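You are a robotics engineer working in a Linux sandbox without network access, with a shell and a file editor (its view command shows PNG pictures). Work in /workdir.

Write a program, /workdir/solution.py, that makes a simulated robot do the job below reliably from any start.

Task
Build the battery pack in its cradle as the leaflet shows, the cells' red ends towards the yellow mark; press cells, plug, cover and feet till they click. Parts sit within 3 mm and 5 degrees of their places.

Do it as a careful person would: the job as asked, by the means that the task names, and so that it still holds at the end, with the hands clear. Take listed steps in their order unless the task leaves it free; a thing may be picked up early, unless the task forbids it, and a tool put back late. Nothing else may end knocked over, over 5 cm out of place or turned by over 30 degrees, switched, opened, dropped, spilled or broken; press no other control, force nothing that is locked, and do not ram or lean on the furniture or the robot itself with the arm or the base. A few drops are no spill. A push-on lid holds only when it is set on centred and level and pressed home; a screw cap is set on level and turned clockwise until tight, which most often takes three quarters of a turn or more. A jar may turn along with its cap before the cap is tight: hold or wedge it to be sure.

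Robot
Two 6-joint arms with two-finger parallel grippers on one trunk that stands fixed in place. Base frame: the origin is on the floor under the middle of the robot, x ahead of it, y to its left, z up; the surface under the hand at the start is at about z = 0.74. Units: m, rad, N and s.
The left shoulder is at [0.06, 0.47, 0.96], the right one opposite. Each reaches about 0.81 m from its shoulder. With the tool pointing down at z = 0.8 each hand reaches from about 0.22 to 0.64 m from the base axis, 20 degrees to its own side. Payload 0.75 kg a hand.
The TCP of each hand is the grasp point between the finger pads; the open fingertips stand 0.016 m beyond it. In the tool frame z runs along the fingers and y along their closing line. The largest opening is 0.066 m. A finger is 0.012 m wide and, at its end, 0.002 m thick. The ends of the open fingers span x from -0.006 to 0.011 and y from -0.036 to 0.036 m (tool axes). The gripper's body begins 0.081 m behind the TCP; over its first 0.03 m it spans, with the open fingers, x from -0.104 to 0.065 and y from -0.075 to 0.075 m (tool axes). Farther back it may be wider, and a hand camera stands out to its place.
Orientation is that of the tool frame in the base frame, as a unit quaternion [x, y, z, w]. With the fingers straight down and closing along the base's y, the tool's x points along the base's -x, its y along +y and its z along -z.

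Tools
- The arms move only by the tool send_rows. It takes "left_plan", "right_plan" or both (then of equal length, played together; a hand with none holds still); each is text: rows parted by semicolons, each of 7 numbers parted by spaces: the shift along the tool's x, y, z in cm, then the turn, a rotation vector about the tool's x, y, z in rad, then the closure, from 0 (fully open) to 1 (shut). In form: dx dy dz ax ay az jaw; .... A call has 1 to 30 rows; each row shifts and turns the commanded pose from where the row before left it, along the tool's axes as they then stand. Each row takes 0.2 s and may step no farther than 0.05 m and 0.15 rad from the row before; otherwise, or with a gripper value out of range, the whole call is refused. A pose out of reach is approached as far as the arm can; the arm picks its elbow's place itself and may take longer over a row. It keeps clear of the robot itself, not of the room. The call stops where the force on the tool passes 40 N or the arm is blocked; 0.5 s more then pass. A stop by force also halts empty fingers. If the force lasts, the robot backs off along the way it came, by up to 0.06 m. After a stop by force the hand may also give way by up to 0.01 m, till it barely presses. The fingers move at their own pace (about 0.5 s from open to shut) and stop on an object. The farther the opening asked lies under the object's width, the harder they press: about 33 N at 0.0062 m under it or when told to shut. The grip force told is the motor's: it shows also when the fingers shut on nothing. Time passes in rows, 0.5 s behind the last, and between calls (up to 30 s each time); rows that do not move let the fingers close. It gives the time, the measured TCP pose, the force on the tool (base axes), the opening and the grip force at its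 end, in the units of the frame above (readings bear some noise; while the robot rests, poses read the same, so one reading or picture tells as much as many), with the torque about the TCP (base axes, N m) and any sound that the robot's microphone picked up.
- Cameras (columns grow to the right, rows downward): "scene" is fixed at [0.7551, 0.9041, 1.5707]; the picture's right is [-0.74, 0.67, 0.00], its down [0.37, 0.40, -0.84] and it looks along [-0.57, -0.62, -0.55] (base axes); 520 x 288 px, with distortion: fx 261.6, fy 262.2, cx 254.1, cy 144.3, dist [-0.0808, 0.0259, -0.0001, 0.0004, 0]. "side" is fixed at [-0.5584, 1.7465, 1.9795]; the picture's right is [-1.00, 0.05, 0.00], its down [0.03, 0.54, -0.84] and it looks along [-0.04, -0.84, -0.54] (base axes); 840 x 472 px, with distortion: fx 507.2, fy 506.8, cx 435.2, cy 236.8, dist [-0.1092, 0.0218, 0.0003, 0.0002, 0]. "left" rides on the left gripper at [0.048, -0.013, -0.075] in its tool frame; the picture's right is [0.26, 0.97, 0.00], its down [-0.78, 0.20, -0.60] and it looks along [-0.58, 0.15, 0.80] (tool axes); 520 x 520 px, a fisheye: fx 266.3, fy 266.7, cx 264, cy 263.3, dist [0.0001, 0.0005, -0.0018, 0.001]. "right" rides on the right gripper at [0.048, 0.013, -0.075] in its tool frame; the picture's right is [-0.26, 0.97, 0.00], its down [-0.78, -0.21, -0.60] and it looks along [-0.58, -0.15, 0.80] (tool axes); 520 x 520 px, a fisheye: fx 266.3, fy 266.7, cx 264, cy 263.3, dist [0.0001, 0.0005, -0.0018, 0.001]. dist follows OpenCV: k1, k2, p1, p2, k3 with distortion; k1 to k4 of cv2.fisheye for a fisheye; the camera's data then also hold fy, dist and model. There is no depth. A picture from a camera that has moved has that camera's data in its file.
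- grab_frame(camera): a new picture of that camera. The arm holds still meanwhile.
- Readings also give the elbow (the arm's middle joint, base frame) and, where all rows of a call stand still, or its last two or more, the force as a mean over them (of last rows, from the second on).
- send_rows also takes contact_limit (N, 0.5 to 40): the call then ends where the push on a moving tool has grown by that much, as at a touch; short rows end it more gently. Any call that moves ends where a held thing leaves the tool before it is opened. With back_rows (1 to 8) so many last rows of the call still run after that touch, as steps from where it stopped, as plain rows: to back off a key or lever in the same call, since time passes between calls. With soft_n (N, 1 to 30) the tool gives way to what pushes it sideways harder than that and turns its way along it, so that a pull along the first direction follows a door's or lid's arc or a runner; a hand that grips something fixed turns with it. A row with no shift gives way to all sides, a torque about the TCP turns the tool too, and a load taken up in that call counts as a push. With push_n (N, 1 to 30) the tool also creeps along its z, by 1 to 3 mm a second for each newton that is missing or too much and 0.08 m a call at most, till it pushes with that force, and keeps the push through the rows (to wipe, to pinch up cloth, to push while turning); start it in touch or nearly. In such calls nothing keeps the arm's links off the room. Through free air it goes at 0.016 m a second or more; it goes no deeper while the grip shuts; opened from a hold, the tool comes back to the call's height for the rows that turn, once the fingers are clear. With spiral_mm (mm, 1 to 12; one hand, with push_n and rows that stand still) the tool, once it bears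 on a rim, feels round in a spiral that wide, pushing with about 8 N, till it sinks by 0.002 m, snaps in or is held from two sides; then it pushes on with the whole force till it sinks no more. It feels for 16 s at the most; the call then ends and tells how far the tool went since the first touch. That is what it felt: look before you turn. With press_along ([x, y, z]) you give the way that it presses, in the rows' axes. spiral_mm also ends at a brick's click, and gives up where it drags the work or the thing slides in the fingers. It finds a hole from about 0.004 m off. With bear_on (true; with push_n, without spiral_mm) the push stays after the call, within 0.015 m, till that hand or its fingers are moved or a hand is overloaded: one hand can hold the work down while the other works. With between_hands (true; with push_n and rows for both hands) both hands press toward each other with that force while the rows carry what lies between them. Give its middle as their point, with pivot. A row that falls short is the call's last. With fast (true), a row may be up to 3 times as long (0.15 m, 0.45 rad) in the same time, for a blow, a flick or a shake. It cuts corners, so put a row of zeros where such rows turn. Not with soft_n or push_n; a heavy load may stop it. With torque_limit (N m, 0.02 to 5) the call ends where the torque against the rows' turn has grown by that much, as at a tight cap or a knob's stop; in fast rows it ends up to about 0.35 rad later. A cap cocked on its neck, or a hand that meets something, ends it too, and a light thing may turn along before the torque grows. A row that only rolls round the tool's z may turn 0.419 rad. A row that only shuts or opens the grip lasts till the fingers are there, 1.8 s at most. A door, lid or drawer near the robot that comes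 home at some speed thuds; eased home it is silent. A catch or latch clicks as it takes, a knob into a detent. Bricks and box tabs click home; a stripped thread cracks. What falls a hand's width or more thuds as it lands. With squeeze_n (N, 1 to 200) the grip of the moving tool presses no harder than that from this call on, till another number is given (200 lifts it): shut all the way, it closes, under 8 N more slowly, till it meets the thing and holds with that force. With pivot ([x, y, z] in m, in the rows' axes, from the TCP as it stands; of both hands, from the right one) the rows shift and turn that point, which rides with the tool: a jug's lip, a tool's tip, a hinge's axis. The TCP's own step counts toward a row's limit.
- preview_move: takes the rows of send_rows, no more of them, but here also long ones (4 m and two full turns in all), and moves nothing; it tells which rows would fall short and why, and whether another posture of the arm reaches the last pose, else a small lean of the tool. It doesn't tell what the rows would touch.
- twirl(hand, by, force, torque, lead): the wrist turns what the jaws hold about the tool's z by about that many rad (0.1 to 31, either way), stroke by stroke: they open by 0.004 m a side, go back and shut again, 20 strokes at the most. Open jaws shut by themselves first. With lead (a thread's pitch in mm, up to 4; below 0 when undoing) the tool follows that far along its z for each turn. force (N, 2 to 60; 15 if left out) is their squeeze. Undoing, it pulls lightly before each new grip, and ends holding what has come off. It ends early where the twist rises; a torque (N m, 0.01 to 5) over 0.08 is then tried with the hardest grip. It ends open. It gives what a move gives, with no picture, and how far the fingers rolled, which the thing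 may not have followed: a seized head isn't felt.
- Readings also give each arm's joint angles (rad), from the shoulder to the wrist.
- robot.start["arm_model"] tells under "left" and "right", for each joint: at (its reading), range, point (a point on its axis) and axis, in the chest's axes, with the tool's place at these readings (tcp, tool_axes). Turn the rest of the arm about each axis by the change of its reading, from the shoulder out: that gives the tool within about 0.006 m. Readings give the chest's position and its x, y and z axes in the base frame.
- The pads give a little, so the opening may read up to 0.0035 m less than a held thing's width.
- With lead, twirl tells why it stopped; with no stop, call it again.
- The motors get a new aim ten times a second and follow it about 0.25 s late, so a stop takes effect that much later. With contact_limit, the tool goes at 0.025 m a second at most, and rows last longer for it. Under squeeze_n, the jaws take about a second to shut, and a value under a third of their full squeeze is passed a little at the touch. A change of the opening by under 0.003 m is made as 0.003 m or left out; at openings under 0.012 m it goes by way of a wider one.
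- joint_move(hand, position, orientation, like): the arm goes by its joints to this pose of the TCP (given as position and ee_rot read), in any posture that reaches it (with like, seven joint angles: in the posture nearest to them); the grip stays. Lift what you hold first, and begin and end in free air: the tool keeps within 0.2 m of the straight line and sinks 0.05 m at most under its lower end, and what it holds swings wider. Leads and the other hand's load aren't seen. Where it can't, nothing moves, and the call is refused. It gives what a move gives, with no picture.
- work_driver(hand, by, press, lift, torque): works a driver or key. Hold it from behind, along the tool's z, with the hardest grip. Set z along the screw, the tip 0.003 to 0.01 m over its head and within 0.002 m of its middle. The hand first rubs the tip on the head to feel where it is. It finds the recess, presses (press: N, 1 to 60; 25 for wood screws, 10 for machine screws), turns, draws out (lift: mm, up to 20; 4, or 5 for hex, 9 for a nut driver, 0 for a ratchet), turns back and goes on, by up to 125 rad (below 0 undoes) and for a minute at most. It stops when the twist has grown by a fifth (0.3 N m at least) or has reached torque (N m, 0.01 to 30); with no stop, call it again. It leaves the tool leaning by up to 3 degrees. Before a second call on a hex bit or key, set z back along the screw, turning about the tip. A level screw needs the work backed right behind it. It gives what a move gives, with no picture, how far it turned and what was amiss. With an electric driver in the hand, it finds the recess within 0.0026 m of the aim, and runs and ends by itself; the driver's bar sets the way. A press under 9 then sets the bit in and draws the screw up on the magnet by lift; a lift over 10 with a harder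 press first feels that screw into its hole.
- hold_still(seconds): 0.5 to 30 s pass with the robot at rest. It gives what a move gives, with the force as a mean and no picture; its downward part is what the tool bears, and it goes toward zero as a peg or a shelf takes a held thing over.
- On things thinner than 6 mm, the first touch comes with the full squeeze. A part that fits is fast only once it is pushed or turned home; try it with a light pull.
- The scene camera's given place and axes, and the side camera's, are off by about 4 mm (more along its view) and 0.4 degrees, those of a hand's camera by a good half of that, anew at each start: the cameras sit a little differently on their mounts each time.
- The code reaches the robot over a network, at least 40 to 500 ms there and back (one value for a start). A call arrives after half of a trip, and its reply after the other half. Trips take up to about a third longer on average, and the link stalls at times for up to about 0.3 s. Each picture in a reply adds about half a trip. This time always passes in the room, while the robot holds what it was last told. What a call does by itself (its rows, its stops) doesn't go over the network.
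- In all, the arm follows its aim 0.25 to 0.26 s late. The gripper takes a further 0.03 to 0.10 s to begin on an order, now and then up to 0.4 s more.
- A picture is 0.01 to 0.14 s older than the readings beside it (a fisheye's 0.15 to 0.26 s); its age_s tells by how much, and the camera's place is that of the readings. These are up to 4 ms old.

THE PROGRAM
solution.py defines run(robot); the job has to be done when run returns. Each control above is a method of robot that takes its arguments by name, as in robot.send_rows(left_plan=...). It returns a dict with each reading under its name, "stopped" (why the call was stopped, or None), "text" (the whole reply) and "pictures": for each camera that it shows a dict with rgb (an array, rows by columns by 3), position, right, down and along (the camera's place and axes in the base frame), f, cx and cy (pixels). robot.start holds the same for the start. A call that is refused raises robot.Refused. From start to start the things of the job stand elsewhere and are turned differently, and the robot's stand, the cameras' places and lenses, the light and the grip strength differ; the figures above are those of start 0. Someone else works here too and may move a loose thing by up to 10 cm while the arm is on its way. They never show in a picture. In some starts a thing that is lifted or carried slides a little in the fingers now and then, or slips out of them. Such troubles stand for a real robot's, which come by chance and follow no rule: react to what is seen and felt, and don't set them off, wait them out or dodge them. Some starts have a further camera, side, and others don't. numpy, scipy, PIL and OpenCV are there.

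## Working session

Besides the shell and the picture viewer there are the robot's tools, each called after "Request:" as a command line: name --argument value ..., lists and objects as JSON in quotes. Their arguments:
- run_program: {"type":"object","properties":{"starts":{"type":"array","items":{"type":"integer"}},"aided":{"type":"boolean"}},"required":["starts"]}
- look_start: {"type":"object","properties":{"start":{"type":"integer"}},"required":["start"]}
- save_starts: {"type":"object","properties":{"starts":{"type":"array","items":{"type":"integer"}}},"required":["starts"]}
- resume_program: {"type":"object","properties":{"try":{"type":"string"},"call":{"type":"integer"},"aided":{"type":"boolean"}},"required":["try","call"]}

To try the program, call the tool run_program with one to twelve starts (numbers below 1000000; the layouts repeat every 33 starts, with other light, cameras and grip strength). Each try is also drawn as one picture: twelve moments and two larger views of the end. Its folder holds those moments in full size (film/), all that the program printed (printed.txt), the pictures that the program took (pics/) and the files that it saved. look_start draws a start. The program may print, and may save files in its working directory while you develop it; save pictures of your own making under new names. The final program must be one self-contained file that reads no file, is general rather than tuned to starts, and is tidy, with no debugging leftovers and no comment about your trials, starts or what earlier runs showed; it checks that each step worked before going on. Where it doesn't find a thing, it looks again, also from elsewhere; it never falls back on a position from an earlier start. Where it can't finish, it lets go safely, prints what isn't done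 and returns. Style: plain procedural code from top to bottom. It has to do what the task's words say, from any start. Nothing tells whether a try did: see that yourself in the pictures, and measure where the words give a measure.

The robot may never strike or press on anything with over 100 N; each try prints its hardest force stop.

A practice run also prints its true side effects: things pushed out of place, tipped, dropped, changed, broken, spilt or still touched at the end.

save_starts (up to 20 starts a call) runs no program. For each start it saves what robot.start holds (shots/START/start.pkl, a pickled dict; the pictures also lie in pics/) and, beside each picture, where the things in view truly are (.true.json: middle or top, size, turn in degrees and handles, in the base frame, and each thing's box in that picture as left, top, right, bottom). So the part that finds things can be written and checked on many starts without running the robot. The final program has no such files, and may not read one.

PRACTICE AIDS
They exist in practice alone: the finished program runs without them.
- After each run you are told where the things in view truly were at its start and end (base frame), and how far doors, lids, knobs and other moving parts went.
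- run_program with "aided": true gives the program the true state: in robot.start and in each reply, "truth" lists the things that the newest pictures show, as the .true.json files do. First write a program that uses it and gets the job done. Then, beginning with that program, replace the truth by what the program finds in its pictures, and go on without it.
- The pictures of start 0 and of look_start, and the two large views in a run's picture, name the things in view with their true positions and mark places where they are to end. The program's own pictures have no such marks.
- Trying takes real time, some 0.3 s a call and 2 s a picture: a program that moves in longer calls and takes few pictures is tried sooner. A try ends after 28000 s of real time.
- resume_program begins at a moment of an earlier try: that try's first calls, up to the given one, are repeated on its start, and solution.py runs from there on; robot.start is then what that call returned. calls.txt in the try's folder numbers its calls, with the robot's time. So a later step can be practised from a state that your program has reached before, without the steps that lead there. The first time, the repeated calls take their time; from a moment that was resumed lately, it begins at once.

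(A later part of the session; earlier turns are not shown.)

```bash
cd /workdir && cat src/d_calib.py src/e_find.py
```

```text
# ---------------------------------------------------------------- calibration

def fit_mount(picture):
    """Measures how the camera sits on the hand from the open fingers' silhouettes."""
    hand = picture['hand']
    mirror = np.array([1, -SIDE[hand], 1])
    outline = np.vstack([edge(a * mirror, b * mirror, out * mirror, DARK, 2, 0.5) for a, b, out in FINGER_EDGES])
    whole = dict(picture, free=np.ones_like(picture['free']))
    camera = eye(picture)
    result = fit([whole], lambda viewer: outline, camera @ inv(mount(hand)), [0.003] * 3 + [0.004] * 3,
                 radii=(14, 9, 5, 3, 2, 2))
    if result['share'] > 0.5:
        S['sightings'].append((hand, None, inv(camera) @ result['pose'], loosened(result['info'], 0.2 * MM, 0.1 * DEG)))


def loosened(info, length, angle):
    """The information that is left if a random shift and turn of that size come on top."""
    return info @ np.linalg.inv(np.eye(6) + np.diag([length ** 2] * 3 + [angle ** 2] * 3) @ info)


def carried_over(X, origin):
    """Turns a twist about origin, in base axes, into one of the pose X in its own axes."""
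    R = X[:3, :3].T
    return np.block([[R, R @ np.cross(X[:3, 3] - origin, np.eye(3))], [np.zeros((3, 3)), R]])


def calibrate():
    """Joint offsets, camera mounts and the cradle's pose that best explain all sightings."""
    spread = np.r_[[1 * DEG, 0.7 * DEG, 0.7 * DEG, 2.5 * DEG, 2.5 * DEG, 2.5 * DEG, *[2.2 * MM] * 3, *[0.25 * DEG] * 3] * 2,
                   1, 1, 1 * MM, 1]
    for _ in range(4):
        X = S['cradle']
        now = np.r_[S['offsets']['left'], S['mount']['left'], S['offsets']['right'], S['mount']['right'],
                    0, 0, X[2, 3] - CRADLE_TOP, 0]
        H, g = np.diag(spread ** -2.0), now / spread ** 2
        for hand, q, seen, info in S['sightings']:
            first = 12 * HANDS.index(hand)
            J = np.zeros((6, 28))
            frame, arm = (np.eye(4), None) if q is None else forward(hand, q + S['offsets'][hand])
            thing = np.eye(4) if q is None else X
            camera = frame @ mount(hand)
            J[:, first + 6:first + 12] = -carried_over(thing, camera[:3, 3]) @ np.kron(np.eye(2), camera[:3, :3])
            if q is not None:
                J[:, first:first + 6] = -carried_over(X, frame[:3, 3]) @ arm
                J[:, 24:] = np.eye(6)[:, [0, 1, 2, 5]]
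            miss = untwist(inv(camera @ seen) @ thing)
            weight = info / (1 + miss @ info @ miss / 25)
            H, g = H + J.T @ weight @ J, g + J.T @ weight @ miss
        step = -np.linalg.solve(H, g)
        for first, hand in zip((0, 12), HANDS):
            S['offsets'][hand] = S['offsets'][hand] + step[first:first + 6]
            S['mount'][hand] = S['mount'][hand] + step[first + 6:first + 12]
        S['cradle'] = X @ lying(*step[24:])


def note_cradle(picture, result):
    """Keeps a good fit of the cradle for the calibration."""
    if result['count'] < 50 or result['share'] < 0.55:
        return False
    S['sightings'].append((picture['hand'], joints(picture['hand'], picture['tool']), inv(eye(picture)) @ result['pose'],
                           loosened(result['info'], 0.3 * MM, 0.08 * DEG)))
    return True


def blobs(mask, places, least, most):
    """The points (x, y) of each patch of the mask whose area in mm2 lies between least and most."""
    cell = (np.linalg.norm(places[0, 1] - places[0, 0]) / MM) ** 2
    count, labels, stats, _ = cv2.connectedComponentsWithStats(mask.astype(np.uint8))
    return [places[labels == i][:, :2] for i in range(1, count) if least < stats[i, 4] * cell < most]


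def extent(points):
    """Middle, length, width and direction of the smallest rectangle around the points."""
    middle, (length, width), angle = cv2.minAreaRect((points / MM).astype(np.float32))
    if length < width:
        length, width, angle = width, length, angle + 90
    return np.array(middle) * MM, length * MM, width * MM, angle * DEG


def search_cradle(picture):
    """Looks for the cradle anywhere in the picture, beginning at each yellow patch."""
    camera = eye(picture)
    places = plane(camera[:2, 3] + 0.1 * camera[:2, 2], (0.35, 0.35), CRADLE_TOP, 1.5 * MM)
    masks, seen = evidence([picture], places, ('yellow', 'level'))
    best = {'count': 0, 'share': 0}
    for patch in blobs(masks['yellow'] > 0.5, places, 120, 900):
        middle, length, width, angle = extent(patch)
        if not 0.03 < length < 0.06 or width > 0.018:
            continue
        for yaw in (angle + np.pi / 2, angle - np.pi / 2):
            X = lying(*middle, CRADLE_TOP, yaw) @ shift(-0.131)
            plate = np.abs(apply(inv(X), places)[..., :2]) < (0.12, 0.025)
            if np.median(np.r_[masks['level'][plate.all(-1) & seen], 0]) < 0.04:
                continue
            from_mark = lambda viewer: CRADLE_EDGES - np.r_[0.131, np.zeros(11)]
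            for height in (-0.012, 0, 0.012):
                start = scan(picture, from_mark, X @ shift(0.131, 0, height), 0.004, 12 * DEG) @ shift(-0.131)
                result = fit([picture], cradle_shape, start, [0.02, 0.02, 0.015, 4 * DEG, 4 * DEG, 10 * DEG], radii=(9, 7, 5, 3, 2, 2))
                best = max(best, result, key=lambda r: r['count'] * r['share'])
    return best if best['count'] > 90 and best['share'] > 0.6 else {'count': 0, 'share': 0}


def track_cradle(picture, doubt, boxes=()):
    """Fits the cradle near where the calibration expects it; doubt is how far off that may be."""
    start = S['cradle'] if doubt < 0.003 else scan(picture, cradle_shape, S['cradle'], 2 * doubt, 6 * doubt, boxes)
    return note_cradle(picture, fit([picture], cradle_shape, start, [doubt] * 3 + [4 * doubt] * 3, boxes))


def view_pose(hand, point, distance, yaw, least_tilt=0):
    """A pose from which the camera sees the point past the fingertips, leaning no more than needed."""
    outward = unit(np.r_[point[:2] - shoulder(hand)[:2], 0])
    for tilt in np.arange(least_tilt, 60, 4) * DEG:
        R = rot(np.cross(outward, [0, 0, 1]) * tilt) @ rz(yaw) @ DOWN
        M = pose(R, point - R @ (MOUNT[hand][:3, 3] + distance * unit(np.array([-0.2, 0.05 * SIDE[hand], 1]))))
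        if in_reach(hand, M):
            return M
    return None


def swoop(hand, goal):
    """Goes to the pose by way of a safe height, for use while the bench is not yet mapped."""
    high = lambda M: pulled_in(hand, shift(z=max(0.94 - M[2, 3], 0)) @ M, 0.006)
    move(hand, high(tool(hand)), high(goal), goal)


def rest_pose(hand):
    return pose(DOWN, (0.27, 0.44 * SIDE[hand], 0.98))


def overview():
    """Eight pictures that cover the bench."""
    pictures = []
    for x, left_y, right_y in ((0.36, 0.24, -0.17), (0.36, 0.02, -0.42), (0.58, 0.02, -0.40), (0.58, 0.22, -0.17)):
        move_both({hand: [view_pose(hand, np.array([x, y, TABLE]), 0.32, -0.26 * SIDE[hand])]
                   for hand, y in zip(HANDS, (left_y, right_y))})
        pictures += [look(hand) for hand in HANDS]
    return pictures


def find_cradle(pictures):
    """Calibrates both arms on the cradle; tells whether each hand's camera has found it."""
    for picture in pictures[:6]:
        fit_mount(picture)
    calibrate()
    found = sorted(((search_cradle(picture), picture) for picture in pictures), key=lambda pair: -pair[0]['count'])
    result, first = found[0]
    if not result['count']:
        return False
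    S['cradle'] = lying(*result['pose'][:2, 3], CRADLE_TOP, yaw_of(result['pose']))
    for hand in (first['hand'], OTHER[first['hand']]):
        result, first = next(pair for pair in found if pair[1]['hand'] == hand)
        for along in (0.08, 0.12, 0.0):
            if not result['count']:
                swoop(OTHER[hand], rest_pose(OTHER[hand]))
                swoop(hand, view_pose(hand, apply(S['cradle'], [along, 0, 0]), 0.28, -0.26 * SIDE[hand]))
                first = look(hand)
                result = search_cradle(first)
        if not note_cradle(first, result):
            return False
        calibrate()
        for picture in pictures:
            if picture['hand'] == hand and picture is not first and track_cradle(picture, 0.006):
                calibrate()
    return True


def refine_calibration():
    """Close views of the cradle with the wrists turned both ways."""
    for hand in HANDS:
        swoop(OTHER[hand], rest_pose(OTHER[hand]))
        for yaw, tilt in ((-90, 24), (90, 12)):
            point = apply(S['cradle'], [-0.04 * SIDE[hand], 0, 0])
            swoop(hand, view_pose(hand, point, 0.21, (yaw * SIDE[hand] - 25 * SIDE[hand]) * DEG, tilt))
            picture = look(hand)
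            if track_cradle(picture, 0.005):
                calibrate()


# ---------------------------------------------------------------- finding things

# How each kind looks from above: the height of that view, then weighted patches (mm) of the colour layers.
PATTERNS = {
    'holder': (4, [('blue', 1, (-120, 120, -44, 44))]),
    'shell': (5, [('dark', 0.7, (-108, 106, -27, 27)), ('yellow', 0.3, (112, 126, -25, 25)),
                  ('dark', -0.15, (-110, 110, 34, 42)), ('dark', -0.15, (-110, 110, -42, -34))]),
    'cover': (10, [('dark', 1, (-108, 108, -27, 27)), ('dark', -0.2, (-110, 110, 38, 46)), ('dark', -0.2, (-110, 110, -46, -38)),
                   ('dark', -0.15, (118, 126, -27, 27)), ('dark', -0.15, (-126, -118, -27, 27))]),
    'cell': (10, [('green', 0.55, (-30, 19, -6, 6)), ('red', 0.45, (23, 31, -6, 6))]),
    'plug': (15, [('cream', 0.8, (-8, 8, -18, 18)), ('gold', 0.5, (-8, 8, -18, 18)), ('cream', -0.25, (-26, -18, -20, 20)),
                  ('cream', -0.25, (18, 26, -20, 20)), ('cream', -0.25, (-10, 10, 28, 36)), ('cream', -0.25, (-10, 10, -36, -28))]),
    'foot': (12, [('level', 4, (-10, 10, -5, 5)), ('level', -1.2, (-12, 12, 8, 11)), ('level', -1.2, (-12, 12, -11, -8)),
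                  ('level', -0.8, (13, 16, -7, 7)), ('level', -0.8, (-16, -13, -7, 7)), ('plain', 1, (-10, 10, -5, 5)),
                  ('strange', -4, (-35, 35, -30, 30))]),
}
GRID = 2 * MM
BENCH_MIDDLE, BENCH_HALF = (0.5, -0.1), (0.32, 0.6)


def paint(image, places, points, value):
    """Fills the hull of the points in an image that lies on the grid of places."""
    step = places[0, 1, 0] - places[0, 0, 0]
    hull = cv2.convexHull(np.int32(np.round((points[:, :2] - places[0, 0, :2]) / step * 16)))
    cv2.fillConvexPoly(image, hull, value, cv2.LINE_8, 4)


def candidates(pictures, kind, middle, half, taken, count):
    """The best places for a thing of that kind, apart from the things taken: (score, pose) each."""
    height, patches = PATTERNS[kind]
    places = plane(middle, half, TABLE + height * MM, GRID)
    names = sorted({name for name, _, _ in patches})
    maps, seen = evidence(pictures, places, names, taken)
    stack = np.dstack([maps[name] for name in names])
    size = int(max(np.hypot(max(np.abs(box[:2])), max(np.abs(box[2:]))) for _, _, box in patches) * MM / GRID) + 1
    stack = cv2.copyMakeBorder(stack, size, size, size, size, cv2.BORDER_CONSTANT)
    u, v = np.meshgrid(*[np.arange(-size, size + 1) * GRID / MM] * 2)
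    best, angles = np.full(seen.shape, -9.0), np.zeros(seen.shape)
    for angle in np.arange(0, 360 if kind in ('shell', 'cell') else 180, 4 if size > 25 else 7.5) * DEG:
        x, y = u * np.cos(angle) + v * np.sin(angle), v * np.cos(angle) - u * np.sin(angle)
        kernel = np.zeros(u.shape + (len(names),), np.float32)
        for name, weight, (x0, x1, y0, y1) in patches:
            inside = np.clip(np.minimum.reduce([x - x0, x1 - x, y - y0, y1 - y]) * MM / GRID + 0.5, 0, 1)
            kernel[..., names.index(name)] += weight * inside / inside.sum()
        score = cv2.matchTemplate(stack, kernel, cv2.TM_CCORR)
        angles[score > best] = angle
        best = np.maximum(best, score)
    found = []
    for _ in range(count):
        at = np.unravel_index(best.argmax(), best.shape)
        X = lying(*places[at][:2], TABLE, angles[at])
        found.append((best[at], X))
        paint(best, places, apply(X, corners(np.add(SOLIDS[kind][0], [-5, 5] * 3))), -9)
    return found


def best_views(pictures, point, count):
    """The pictures that show the point from nearest."""
    views = [picture for picture in pictures
             if sample(picture['free'], pixels(picture, apply(inv(eye(picture)), point[None])))[0] > 0.99]
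    return sorted(views, key=lambda picture: np.linalg.norm(eye(picture)[:3, 3] - point))[:count]


def upright(X):
    """A cell's pose, rolled so that its y is level."""
    y = unit(np.cross([0, 0, 1], X[:3, 0]))
    return pose(np.stack([X[:3, 0], y, np.cross(X[:3, 0], y)], 1), X[:3, 3])


def refit(pictures, kind, start, across, height, lean, boxes, radii=(7, 5, 3, 2, 2)):
    """Fits a thing that rests near start; the numbers are how far off that may be."""
    up = np.abs(start[2, :3]) > 0.7
    spread = np.r_[np.where(up, height, across), np.where(up, 12 * across, lean)]
    if kind == 'cell':
        spread[3] = 1e-5
    result = fit(pictures, SHAPES[kind], start, spread, boxes, radii, 1.2 if kind == 'foot' else 3.0)
    if kind == 'cell':
        result['pose'] = upright(result['pose'])
    return result


def comb_score(pictures, X):
    """How well the stripes that the pictures show lie where a plug at X has its comb."""
    score = 0.0
    y = np.linspace(-18.8, 18.8, 48, endpoint=False)
    lines = [(8 * s, z, s, 0) for s in (1, -1) for z in (-7, -5, 0, 3, 6)] + [(x, 10 * s, 0, s) for s in (1, -1) for x in (-6, -3, 4, 6)]
    for picture in pictures:
        viewer = apply(inv(X), eye(picture)[:3, 3])
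        for x, z, *normal in lines:
            at = pixels(picture, apply(inv(eye(picture)) @ X, np.c_[0 * y + x, y, 0 * y + z] * MM))
            if unit(viewer - [x * MM, 0, z * MM])[::2] @ normal > 0.3 and sample(picture['free'], at).min() > 0.99:
                blue = sample(picture['smooth'], at)[:, 2]
                stripes = abs(np.mean((blue - blue.mean()) * np.exp(2j * np.pi * y / 4.7))) / (blue.mean() + 10)
                score += (stripes - 0.008) * (1 if x > 3 and z > -2 else -1)
    return score


def plug_pose(pictures, X, boxes):
    """Fits the plug, whose length lies along X's y, and tells from its comb which side is up."""
    options = []
    for turn, height in ((0, 10), (-90, 8)):
        start = lying(*X[:2, 3], X[2, 3] + height * MM, yaw_of(X)) @ pose(ry(turn * DEG))
        result = refit(pictures, 'plug', start, 0.004, 0.0012, 0.03, boxes)
        for flip in (np.eye(3), rx(np.pi), ry(np.pi), rz(np.pi)):
            turned = result['pose'] @ pose(flip)
            options.append(dict(result, pose=turned, score=comb_score(pictures, turned) + 0.5 * result['share']))
    return max(options, key=lambda option: option['score'])


def board_pose(pictures, holder):
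    """Fits the board in the clips along either edge of the holder."""
    results = []
    for side in (1, -1):
        start = holder['pose'] @ shift(0, 0.039 * side, 0.004)
        results.append(refit(best_views(pictures, start[:3, 3], 3), 'board', start, 0.003, 0.001, 0.02, others()))
    return max(results, key=lambda result: result['share'])


def foot_score(pictures, X):
    """Near 1 if X has an even top of about the bench's grey, a little pinker, and dark sides."""
    features = []
    for picture in pictures:
        at = lambda points: pixels(picture, apply(inv(eye(picture)) @ X, points))
        colour = lambda points: np.log(sample(picture['smooth'], at(points)) + 4).reshape(-1, 3)
        top = colour(plane((0, 0), (0.009, 0.0045), 0.012, 1.5 * MM))
        ring = np.array([[0.028 * np.cos(a), 0.025 * np.sin(a), 0] for a in np.linspace(0, 2 * np.pi, 40)])
        bare = sample(layers(picture)['plain'] * picture['free'], at(ring)) > 0.5
        r, g, b = top.mean(0) - np.median(colour(ring)[bare] if bare.sum() > 3 else top, 0)
        viewer = apply(inv(X), eye(picture)[:3, 3])
        sides = [colour(np.array([side])).mean() - top.mean() for side in MM * np.array([(12, 0, 6), (-12, 0, 6), (0, 7, 6), (0, -7, 6)])
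                 if (viewer - side)[:2] @ unit(side[:2]) > 0.25 * viewer[2]]
        features.append([((r + b) / 2 - g - 0.011) / 0.01, (r - b - 0.006) / 0.022, (g + 0.05) / 0.09,
                         max(top.mean(1).std() - 0.025, 0) / 0.015, max(max(sides, default=-0.45) + 0.45, 0) / 0.15])
    return 1 - np.square(np.median(features, 0)).sum() / 10


LEAST_SCORE = {'holder': 0.6, 'shell': 0.75, 'cover': 0.7, 'cell': 0.62, 'plug': 0.6, 'foot': 1.0}
COUNT = {'holder': 1, 'shell': 1, 'cover': 1, 'cell': 6, 'board': 1, 'plug': 1, 'foot': 2}


def known(kind, placed=None):
    return [thing for thing in S['things'] if thing['kind'] == kind and placed in (None, thing['placed'])]


def find(pictures, kind, middle, half):
    """Adds to the known things those of that kind that are missing and show in this part of the bench."""
    missing = COUNT[kind] - len(known(kind))
    if kind == 'board':
        results = [board_pose(pictures, holder) for holder in known('holder')][:missing]
        S['things'] += [{'kind': kind, 'pose': r['pose'], 'placed': False} for r in results if r['share'] > 0.4]
        return
    flat = ('cradle', 'holder', 'shell', 'cover')
    taken = [thing for thing in S['things'] if thing['kind'] not in flat or kind in ('plug', 'foot') or
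             kind != 'cell' and thing['kind'] in flat[2:]]
    results = []
    for score, X in candidates(pictures, kind, middle, half, taken, missing + 2 + 28 * (kind == 'foot')) if missing else ():
        views = best_views(pictures, X[:3, 3], 3)
        if score < LEAST_SCORE[kind] or not views:
            continue
        if kind == 'plug':
            result = plug_pose(views, X, others())
        elif kind == 'cell':
            result = refit(views, kind, X @ shift(z=0.011), 0.004, 0.004, 0.12, others())
        else:
            result = refit(views, kind, X, 0.005, 0.0012, 0.01, others(), (9, 7, 5, 3, 2, 2) if kind in flat else (4, 3, 2, 2))
        if kind == 'foot':
            score = foot_score(best_views(pictures, X[:3, 3], 4), result['pose'])
        if result['share'] > (0.3 if kind == 'foot' else 0.4) and score > 0.5:
            results.append((score + 0.2 * result['share'], result['pose']))
    results.sort(key=lambda result: -result[0])
    for _, X in results:
        if len(known(kind)) < COUNT[kind] and all(np.linalg.norm((X - one['pose'])[:3, 3]) > 0.012 for one in known(kind)):
            S['things'].append({'kind': kind, 'pose': X, 'placed': False})


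# ---------------------------------------------------------------- the room on the bench

MAP = plane((0.55, -0.05), (0.4, 0.7), TABLE, MM)
COARSE = MAP[::10, ::10]
TRUNK = (0.18, 0.91)  # the robot's own trunk reaches to this x, up to this z


def open_view(picture):
    """Mask of the pixels that show bench, floor or a known thing."""
    level = cv2.GaussianBlur(np.log(picture['smooth'].mean(2) + 4), (0, 0), 1.0)
    even = np.hypot(cv2.Sobel(level, -1, 1, 0), cv2.Sobel(level, -1, 0, 1)) < 0.11
    plain = np.uint8((layers(picture)['plain'] > 0.5) & even & (picture['free'] > 0))
    labels = cv2.connectedComponents(cv2.erode(plain, np.ones((3, 3), np.uint8)), connectivity=4)[1].astype(np.float32)
    near = np.round(pixels(picture, apply(inv(eye(picture)), plane((0.42, -0.08), (0.14, 0.45), TABLE, 0.01)))).astype(int)
    near = labels[near[..., 1].clip(0, len(labels) - 1), near[..., 0].clip(0, labels.shape[1] - 1)]
    names, counts = np.unique(near[near > 0], return_counts=True)
    bench = cv2.dilate(np.uint8(np.isin(labels, names[counts > 8])), np.ones((7, 7), np.uint8))
    floor = cv2.morphologyEx(np.uint8(layers(picture)['floor'] > 0.3), cv2.MORPH_OPEN, np.ones((13, 13), np.uint8))
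    return cv2.morphologyEx(bench | floor | covered(picture, S['things'], 10), cv2.MORPH_CLOSE, np.ones((5, 5), np.uint8)) * picture['free']


def map_strangers(pictures):
    """How high things that are not part of the job may stand, and where the bench is bare."""
    levels = np.arange(0, 0.27, 0.015)
    points = COARSE[None] + (levels[:, None] * [0, 0, 1])[:, None, None]
    clear, seen = np.zeros(points.shape[:3], bool), np.zeros(COARSE.shape[:2], bool)
    for picture in pictures:
        at = pixels(picture, apply(inv(eye(picture)), points))
        clear |= sample(open_view(picture), at) > 0.5
        seen |= sample(picture['free'], at[0]) > 0.99
    heights = (np.cumprod(~clear, 0).sum(0) * 0.015 * seen * (COARSE[..., 0] > 0.27)).astype(np.float32)
    depth = cv2.distanceTransform(np.uint8((heights > 0) | ~seen & (COARSE[..., 0] > 0.42)), cv2.DIST_L2, 3) * 0.01
    wide = cv2.dilate(np.uint8(depth > 0.075), cv2.getStructuringElement(cv2.MORPH_ELLIPSE, (21, 21)))
    heights = np.minimum(heights, np.where(wide, 0.015 + 1.8 * depth, 0.135))  # wide things are leaflets, which lean back
    heights = cv2.dilate(heights, np.ones((3, 3), np.uint8))
    maps, shown = evidence(pictures, COARSE, ['plain'], S['things'])
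    bare = seen & (heights == 0) & ((maps['plain'] > 0.5) | ~shown | clear[0] & (COARSE[..., 0] > 0.42))
    full = lambda image: np.repeat(np.repeat(np.pad(image, 1, 'edge'), 10, 0), 10, 1)[15:, 15:][:MAP.shape[0], :MAP.shape[1]]
    S['strangers'], S['bare'] = full(heights), full(bare)


def survey(pictures):
    """Finds all loose things anew."""
    S['things'] = [thing for thing in S['things'] if thing['placed']]
    for kind in COUNT:
        find(pictures, kind, BENCH_MIDDLE, BENCH_HALF)
    map_strangers(pictures)


def height_map(*but):
    """How high everything stands over the bench, but for the things given."""
    heights = np.where(MAP[..., 0] < TRUNK[0] - 0.012, np.float32(TRUNK[1] - TABLE - 0.015), S['strangers'])
    boxes = [apply(thing['pose'], corners(box)) for thing in S['things'] if not any(thing is one for one in but)
             for box in SOLIDS[thing['kind']]]
    own = np.zeros_like(heights)
    for points in sorted(boxes, key=lambda points: points[:, 2].max()):
        paint(own, MAP, points, points[:, 2].max() - TABLE)
    return np.maximum(heights, own)
```

```bash
cd /workdir && cat src/f_plan.py
```

```text
# ---------------------------------------------------------------- planning grasps

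TIP = MM * np.array([[8.7, 0, 16.8], [0, 0, 15.4]])  # the corners of a fingertip


# Points on the hand's body, on the camera's stalk, on the bracket opposite to it and on the wrist.
BODY = MM * np.array([(x, y, z) for x in (-40, -20, 0, 20, 40) for y in np.linspace(-75, 75, 9) for z in (-78, -111)]
                     + [(x, y, z) for x in (50, 66) for y in (-26, -9, 9, 26) for z in (-64, -90)]
                     + [(x, y, z) for x, z in ((-60, -88), (-82, -81), (-104, -84), (-122, -115), (-100, -150)) for y in (-30, -10, 10, 30)]
                     + [(x, y, z) for x in (-40, 0, 40) for y in (-40, 0, 40) for z in (-160, -200, -235)])


def finger_points(width):
    """Points on the fingers at that opening, in the tool frame."""
    fingers = []
    for back in (0, 2, 4, 7, 10, 14, 19, 25, 32, 40, 50, 60):
        near, far, out = 8.7 + 0.1 * back, -0.29 * back, 2 + 0.78 * back
        rim = np.array([(far, 0), (far, 2 + 0.1 * back), (near - 8, out), (near, out), (near, 0), (far, 0)])
        fingers += [(*(a + (b - a) * t), 16.3 - back) for a, b in zip(rim, rim[1:]) for t in (0, 0.33, 0.67)]
    fingers = MM * np.array(fingers) + [0, width / 2, 0]
    return np.vstack([fingers, fingers * [1, -1, 1]])


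def grasp(turn, pitch, along, lowest, softness=1.0):
    """The tool in a thing's frame: turned about z and leaning between its fingers by these degrees,
    its tips so many mm along the thing and their lowest corner at that height. With a small softness (m),
    it is that corner which lies there, rather than the tips' middle."""
    R = rz(turn * DEG) @ ry(pitch * DEG) @ DOWN
    tip = TIP @ R.T
    middle = np.average(tip, 0, np.exp(-tip[:, 2] / softness))
    return pose(R, np.array([along, 0, lowest]) * MM - [*middle[:2], tip[:, 2].min()])


def grasps(turns, pitches, alongs, lowest, softness=1.0):
    return [grasp(turn, pitch, along, lowest, softness) for turn in turns for pitch in pitches for along in alongs]


PITCHES = range(-42, 37, 6)
GRASPS = {
    'shell': grasps((0, 180), PITCHES, range(-75, 76, 15), 1.5),
    'cover': grasps((0, 180), PITCHES, range(-75, 76, 15), 4),
    'cell': grasps((0, 180), PITCHES, (-10, -5, 0, 5, 10), -3.5),
    'board': grasps((0, 180), PITCHES, (-30, -15, 0, 15, 30), 12),
    'plug': [pose(ry(a * DEG) @ rz(turn * DEG) @ DOWN) @ shift(-0.004, 0, -0.012) for a in range(-180, 180, 6) for turn in (0, 180)]
    + [pose(ry(a * DEG) @ rz(np.pi / 2)) @ G for a in (0, 90, 180, 270) for G in grasps((0, 180), PITCHES, (0,), -3)],
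    'foot': grasps((0, 180, 90, 270), PITCHES, (0,), 7),
}
GRASPS = {kind: np.array(poses) for kind, poses in GRASPS.items()}
SIZE = {'shell': (238, 58, 18), 'cover': (220, 58, 16), 'cell': (65, 18, 18), 'board': (124, 2, 18), 'plug': (16, 40, 20),
        'foot': (24, 14, 12)}
LEEWAY = 0.011  # by how much the fingers open beyond a thing to take it
ASKEW_LEEWAY = 0.012  # and by how much more, times the sine of the angle, if they come askew to a cell


def thickness(kind, G):
    """How thick the thing is between the fingers, for a grasp G."""
    return SIZE[kind][np.abs(G[:3, 1]).argmax()] * MM


def widened(heights, size):
    return cv2.dilate(heights, cv2.getStructuringElement(cv2.MORPH_ELLIPSE, (size, size)))


def terrain(*but):
    """The height map, widened a little and a lot."""
    heights = height_map(*but)
    return [widened(heights, size) for size in (3, 9, 25)]


def sinking(heights, poses, points):
    """For each pose, how deep the lowest of its points lies under the map."""
    moved = (points @ poses[:, :3, :3].transpose(0, 2, 1) + poses[:, None, :3, 3] - MAP[0, 0]).astype(np.float32)
    u, v = (np.clip(moved[..., i] / MM + 0.5, 0, heights.shape[1 - i] - 1).astype(int) for i in (0, 1))
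    return (heights[v, u] - moved[..., 2]).max(1)


def reach_cost(hand, poses):
    """Infinite for poses out of reach; grows with the tool's lean, a flat view and towards the arm's limits."""
    wrist, room = wrist_of(hand, poses), slack(hand, poses)
    distance = np.linalg.norm(wrist, axis=1)
    heading = np.arctan2(wrist[:, 1], wrist[:, 0])
    dip = np.arctan2(-wrist[:, 2], np.hypot(wrist[:, 0], wrist[:, 1])) + np.arccos(np.clip(distance / (UPPER_ARM + FOREARM), 0, 1))
    forearm = np.stack([np.cos(heading) * np.cos(dip), np.sin(heading) * np.cos(dip), -np.sin(dip)], 1)
    local = np.einsum('nij,ni->nj', poses[:, :3, :3], forearm)
    roll = np.abs(np.arctan2(local[:, 1], -local[:, 0]))
    lean = np.arccos(np.clip(-poses[:, 2, 2], -1, 1))
    cost = 0.6 * (lean / (30 * DEG)) ** 2 + np.clip((0.016 - room) / 0.009, 0, None) ** 2 + np.clip((roll - 2.5) / 0.3, 0, None) ** 2
    cost += np.clip((np.arccos(-poses[:, 2, :3] @ MOUNT[hand][:3, 2]) - 45 * DEG) / (16 * DEG), 0, None) ** 2
    good = (room > 0.003) & (distance > 0.24) & (local[:, 2] < 0.88) & (roll < 2.8) & (lean < 50 * DEG)
    doubtful = good & (poses[:, 0, 3] < TRUNK[0] + 0.24)
    body = BODY @ poses[doubtful][:, :3:2, :3].transpose(0, 2, 1) + poses[doubtful][:, None, :3:2, 3]
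    good[doubtful] = ~(body < TRUNK).all(2).any(1)
    return np.where(good, cost, np.inf)


def touch_cost(maps, poses, width):
    """Grows with how near the gripper, at that opening, comes to anything."""
    fingers = finger_points(min(width, WIDEST))
    deep = lambda heights, points, margin, most: np.clip((sinking(heights, poses, points) + margin) / MM, 0, most)
    return (0.8 * deep(maps[0], fingers, 0, 15) + 0.15 * deep(maps[1], fingers, 0, 15)
            + 0.4 * deep(maps[1], BODY, 0.004, 30) + 0.08 * deep(maps[2], BODY, 0.015, 30))


def variants(kind, X, rolls, either_way):
    """The poses that stand for the same place."""
    if kind == 'cell':
        return [X @ pose(rx(roll * DEG)) for roll in rolls]
    return [X, X @ pose(rz(np.pi))] if either_way and kind in ('cover', 'board', 'foot') else [X]


def stand_costs(hand, kind, places, maps, leeway):
    """For each grasp, the least cost of holding the thing at one of the places, and which place that is."""
    G = GRASPS[kind]
    poses = (np.array(places)[:, None] @ G).reshape(-1, 4, 4)
    cost = reach_cost(hand, poses)
    widths = np.tile([thickness(kind, g) for g in G], len(places)) if maps else []
    for width in np.unique(widths):
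        chosen = np.isfinite(cost) & (widths == width)
        if chosen.any():
            cost[chosen] += touch_cost(maps, poses[chosen], width + leeway)
    cost = cost.reshape(len(places), -1)
    return cost.min(0), cost.argmin(0)


PICK_ROLLS = (0, -12, 12, -24, 24, -36, 36)
SEAT_ROLLS = (0, -7, 7, -14, 14, -21, 21)


def pick_costs(kind, X, maps):
    """For each hand: the cost of each grasp on a thing at X, and the thing's pose that goes with it."""
    tips = (GRASPS[kind] @ [*TIP.mean(0), 1])[:, 0]
    off_centre = (tips / (0.022 if kind == 'cell' else 0.045)) ** 2
    picks, places = {}, np.array(variants(kind, X, PICK_ROLLS, False))
    for hand in HANDS:
        cost, which = stand_costs(hand, kind, places, maps, LEEWAY)
        picks[hand] = cost + off_centre, places[which]
    if kind == 'cell' and min(picks[hand][0].min() for hand in HANDS) > 5:  # fingers that come askew turn the cell
        places = np.array([V for turn in (-35, 35) for V in variants(kind, X @ pose(rz(turn * DEG)), PICK_ROLLS, False)])
        for hand in HANDS:
            cost, which = stand_costs(hand, kind, places, maps, LEEWAY + 0.6 * ASKEW_LEEWAY)
            cost = cost + 4 + 200 * off_centre
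            better = cost < picks[hand][0]
            picks[hand][0][better], picks[hand][1][better] = cost[better], places[which][better]
    for hand, failed in S['failed']:
        alike = np.abs(picks[hand][1] @ GRASPS[kind] - failed) @ [0.02, 0.02, 0.02, 1] < 0.015
        picks[hand][0][alike.all(1)] += 3
    return picks


def put_costs(kind, places, maps, weight=1.0):
    costs = {hand: stand_costs(hand, kind, places, maps, 0.003) for hand in HANDS}
    return {hand: (weight * cost, np.array(places)[which]) for hand, (cost, which) in costs.items()}


def best_move(kind, picks, puts):
    """The cheapest way to take a thing from one place to the other with one grasp."""
    hand = min(HANDS, key=lambda hand: (picks[hand][0] + puts[hand][0]).min())
    total = picks[hand][0] + puts[hand][0]
    i = total.argmin()
    return {'cost': total[i], 'hand': hand, 'grasp': GRASPS[kind][i], 'from': picks[hand][1][i], 'to': puts[hand][1][i]}


def resting(kind, X, x, y, yaw):
    """The pose of a thing that lies like X, at that spot on the bench."""
    R = rz(yaw - yaw_of(X @ pose(rz(np.pi / 2)))) @ X[:3, :3] if kind == 'plug' else rz(yaw)
    low = 0.009 if kind == 'cell' else -(corners(SOLIDS[kind][0]) @ R.T)[:, 2].min()
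    return pose(R, (x, y, TABLE + low))


def free_places(kind, heights):
    """Some hundred places on the bare bench with room for the thing and the fingers: (x, y, yaw, room) each."""
    room = cv2.distanceTransform(np.uint8(S['bare'] & (heights < MM)), cv2.DIST_L2, 3) * MM
    length, width = np.array(SIZE[kind][1::-1] if kind == 'plug' else SIZE[kind][:2]) * MM
    spots = MAP[::15, ::15].reshape(-1, 3)
    spots = spots[(np.hypot(spots[:, 0] - 0.06, np.abs(spots[:, 1]) - 0.47) < 0.66) & (room[::15, ::15].ravel() > 0.03)]
    places = []
    for yaw in np.arange(0, 360, 15) * DEG:
        spine = np.linspace(-1, 1, 9)[:, None] * (length - width) / 2 * rz(yaw + np.pi / 2 * (kind == 'plug'))[:2, 0]
        least = sample(room, (spots[:, None, :2] + spine - MAP[0, 0, :2]) / MM).min(1) - width / 2
        places += [(x, y, yaw, margin) for (x, y, _), margin in zip(spots, least) if margin > (0.012 if width > 0.05 else 0.022)]
    return np.random.default_rng(len(S['failed'])).permutation(places)[:700]


def plug_turns(kind, X):
    """The turns about its length that bring a plug one quarter nearer to standing."""
    angle = np.arctan2(X[2, 0], X[2, 2])
    if kind != 'plug' or abs(angle) < 45 * DEG:
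        return []
    return [np.sign(angle) * np.pi / 2] if abs(angle) < 135 * DEG else [np.pi / 2, -np.pi / 2]


def onward_cost(kind, rest, seat_puts, maps):
    """What it costs to bring a thing on from the bench."""
    picks = pick_costs(kind, rest, maps)
    costs = [picks[hand][0][(rest @ pose(ry(turn)) @ GRASPS[kind])[:, 2, 2] < -np.cos(56 * DEG)].min()
             for turn in plug_turns(kind, rest) for hand in HANDS]
    return min(costs) + 10 if costs else best_move(kind, picks, seat_puts)['cost']


def plan_detour(thing, picks, seat_puts, maps, turn):
    """The cheapest move to a spot on the bench, from where the thing goes on; a plug is turned on the way."""
    kind, X = thing['kind'], thing['pose'] @ pose(ry(turn))

    def judge(rest, room, maps):
        places = variants(kind, rest, (0, -12, 12, -24, 24), False)
        if turn:  # set down on its edge, a plug falls the last bit by itself
            places = [resting(kind, rest @ pose(ry(-0.2 * turn)), *rest[:2, 3], yaw_of(rest @ pose(rz(np.pi / 2))))]
        first = best_move(kind, picks, put_costs(kind, places, maps))
        then = min(onward_cost(kind, rest, seat_puts, maps), 40) if np.isfinite(first['cost']) else 0
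        way = np.linalg.norm(rest[:2, 3] - X[:2, 3]) + 0.5 * np.linalg.norm(rest[:2, 3] - S['cradle'][:2, 3])
        return dict(first, cost=first['cost'] + then + 2 * way + 0.03 / room, rest=rest, room=room, spot=True)

    rough = [judge(resting(kind, X, x, y, yaw), room, None) for x, y, yaw, room in free_places(kind, maps[0])]
    fine = [judge(plan['rest'], plan['room'], maps) for plan in sorted(rough, key=lambda plan: plan['cost'])[:25]]
    return min(fine, key=lambda plan: plan['cost'], default={'cost': np.inf})


def plan_seating(things, seats, park=False):
    """The best next move that brings one of the things towards one of the seats, or off the cradle."""
    kind = things[0]['kind']
    maps = terrain()
    puts = [put_costs(kind, variants(kind, seat, SEAT_ROLLS, True), maps, 1.5) for seat in seats]
    plans, starts = [], []
    for thing in things:
        own = terrain(thing)
        picks = pick_costs(kind, thing['pose'], own)
        starts.append((min(picks[hand][0].min() for hand in HANDS), thing, picks, own))
        plans += [dict(best_move(kind, picks, put), thing=thing, seat=i, spot=False) for i, put in enumerate(puts) if not park]
    ease = [min(put[hand][0].min() for hand in HANDS) for put in puts]
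    best = min(plans, key=lambda plan: plan['cost'] - ease[plan['seat']], default={'cost': np.inf, 'seat': 0, 'spot': False})
    if best['cost'] - ease[best['seat']] > 5:
        _, thing, picks, own = min(starts, key=lambda start: start[0])
        for turn in plug_turns(kind, thing['pose']) + [0.0]:
            if turn or best['cost'] > 12 or not best['spot']:
                detour = plan_detour(thing, picks, puts[best['seat']], own, turn)
                if detour['cost'] + 2 < best['cost']:
                    best = dict(detour, thing=thing, seat=best['seat'])
    return best


def cheapest(options, maps, width):
    """Of the poses for each hand, the hand and pose that cost least, with that cost."""
    best = (np.inf, None, None)
    for hand, poses in options.items():
        if len(poses):
            cost = reach_cost(hand, np.array(poses)) + touch_cost(maps, np.array(poses), width)
            best = min(best, (cost.min(), hand, poses[cost.argmin()]), key=lambda option: option[0])
    return best


# ---------------------------------------------------------------- the seats, in the shell's frame

FAR_ROW = [shift(x, 0.0145, 0.0127) for x in (-0.07, 0, 0.07)]
NEAR_ROW = [shift(x, -0.0145, 0.0127) for x in (-0.07, 0, 0.07)]
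BOARD_SEAT = shift(z=0.003)
PLUG_SEAT = shift(0.1195, 0, 0.0135)
COVER_SEAT = shift(z=0.008)
FOOT_SEATS = [COVER_SEAT @ shift(x, 0, 0.0162) for x in (-0.078, 0.078)]
SHELL_SEAT = shift(-0.009)  # in the cradle's frame


def in_the_way(thing):
    """Whether a loose thing lies where the shell has to go."""
    line = apply(inv(S['cradle']) @ thing['pose'], np.linspace(-1, 1, 9)[:, None] * [SOLIDS[thing['kind']][0][1] * MM, 0, 0])
    return (np.abs(line[:, :2]) < (0.135, 0.05)).all(1).any()
```

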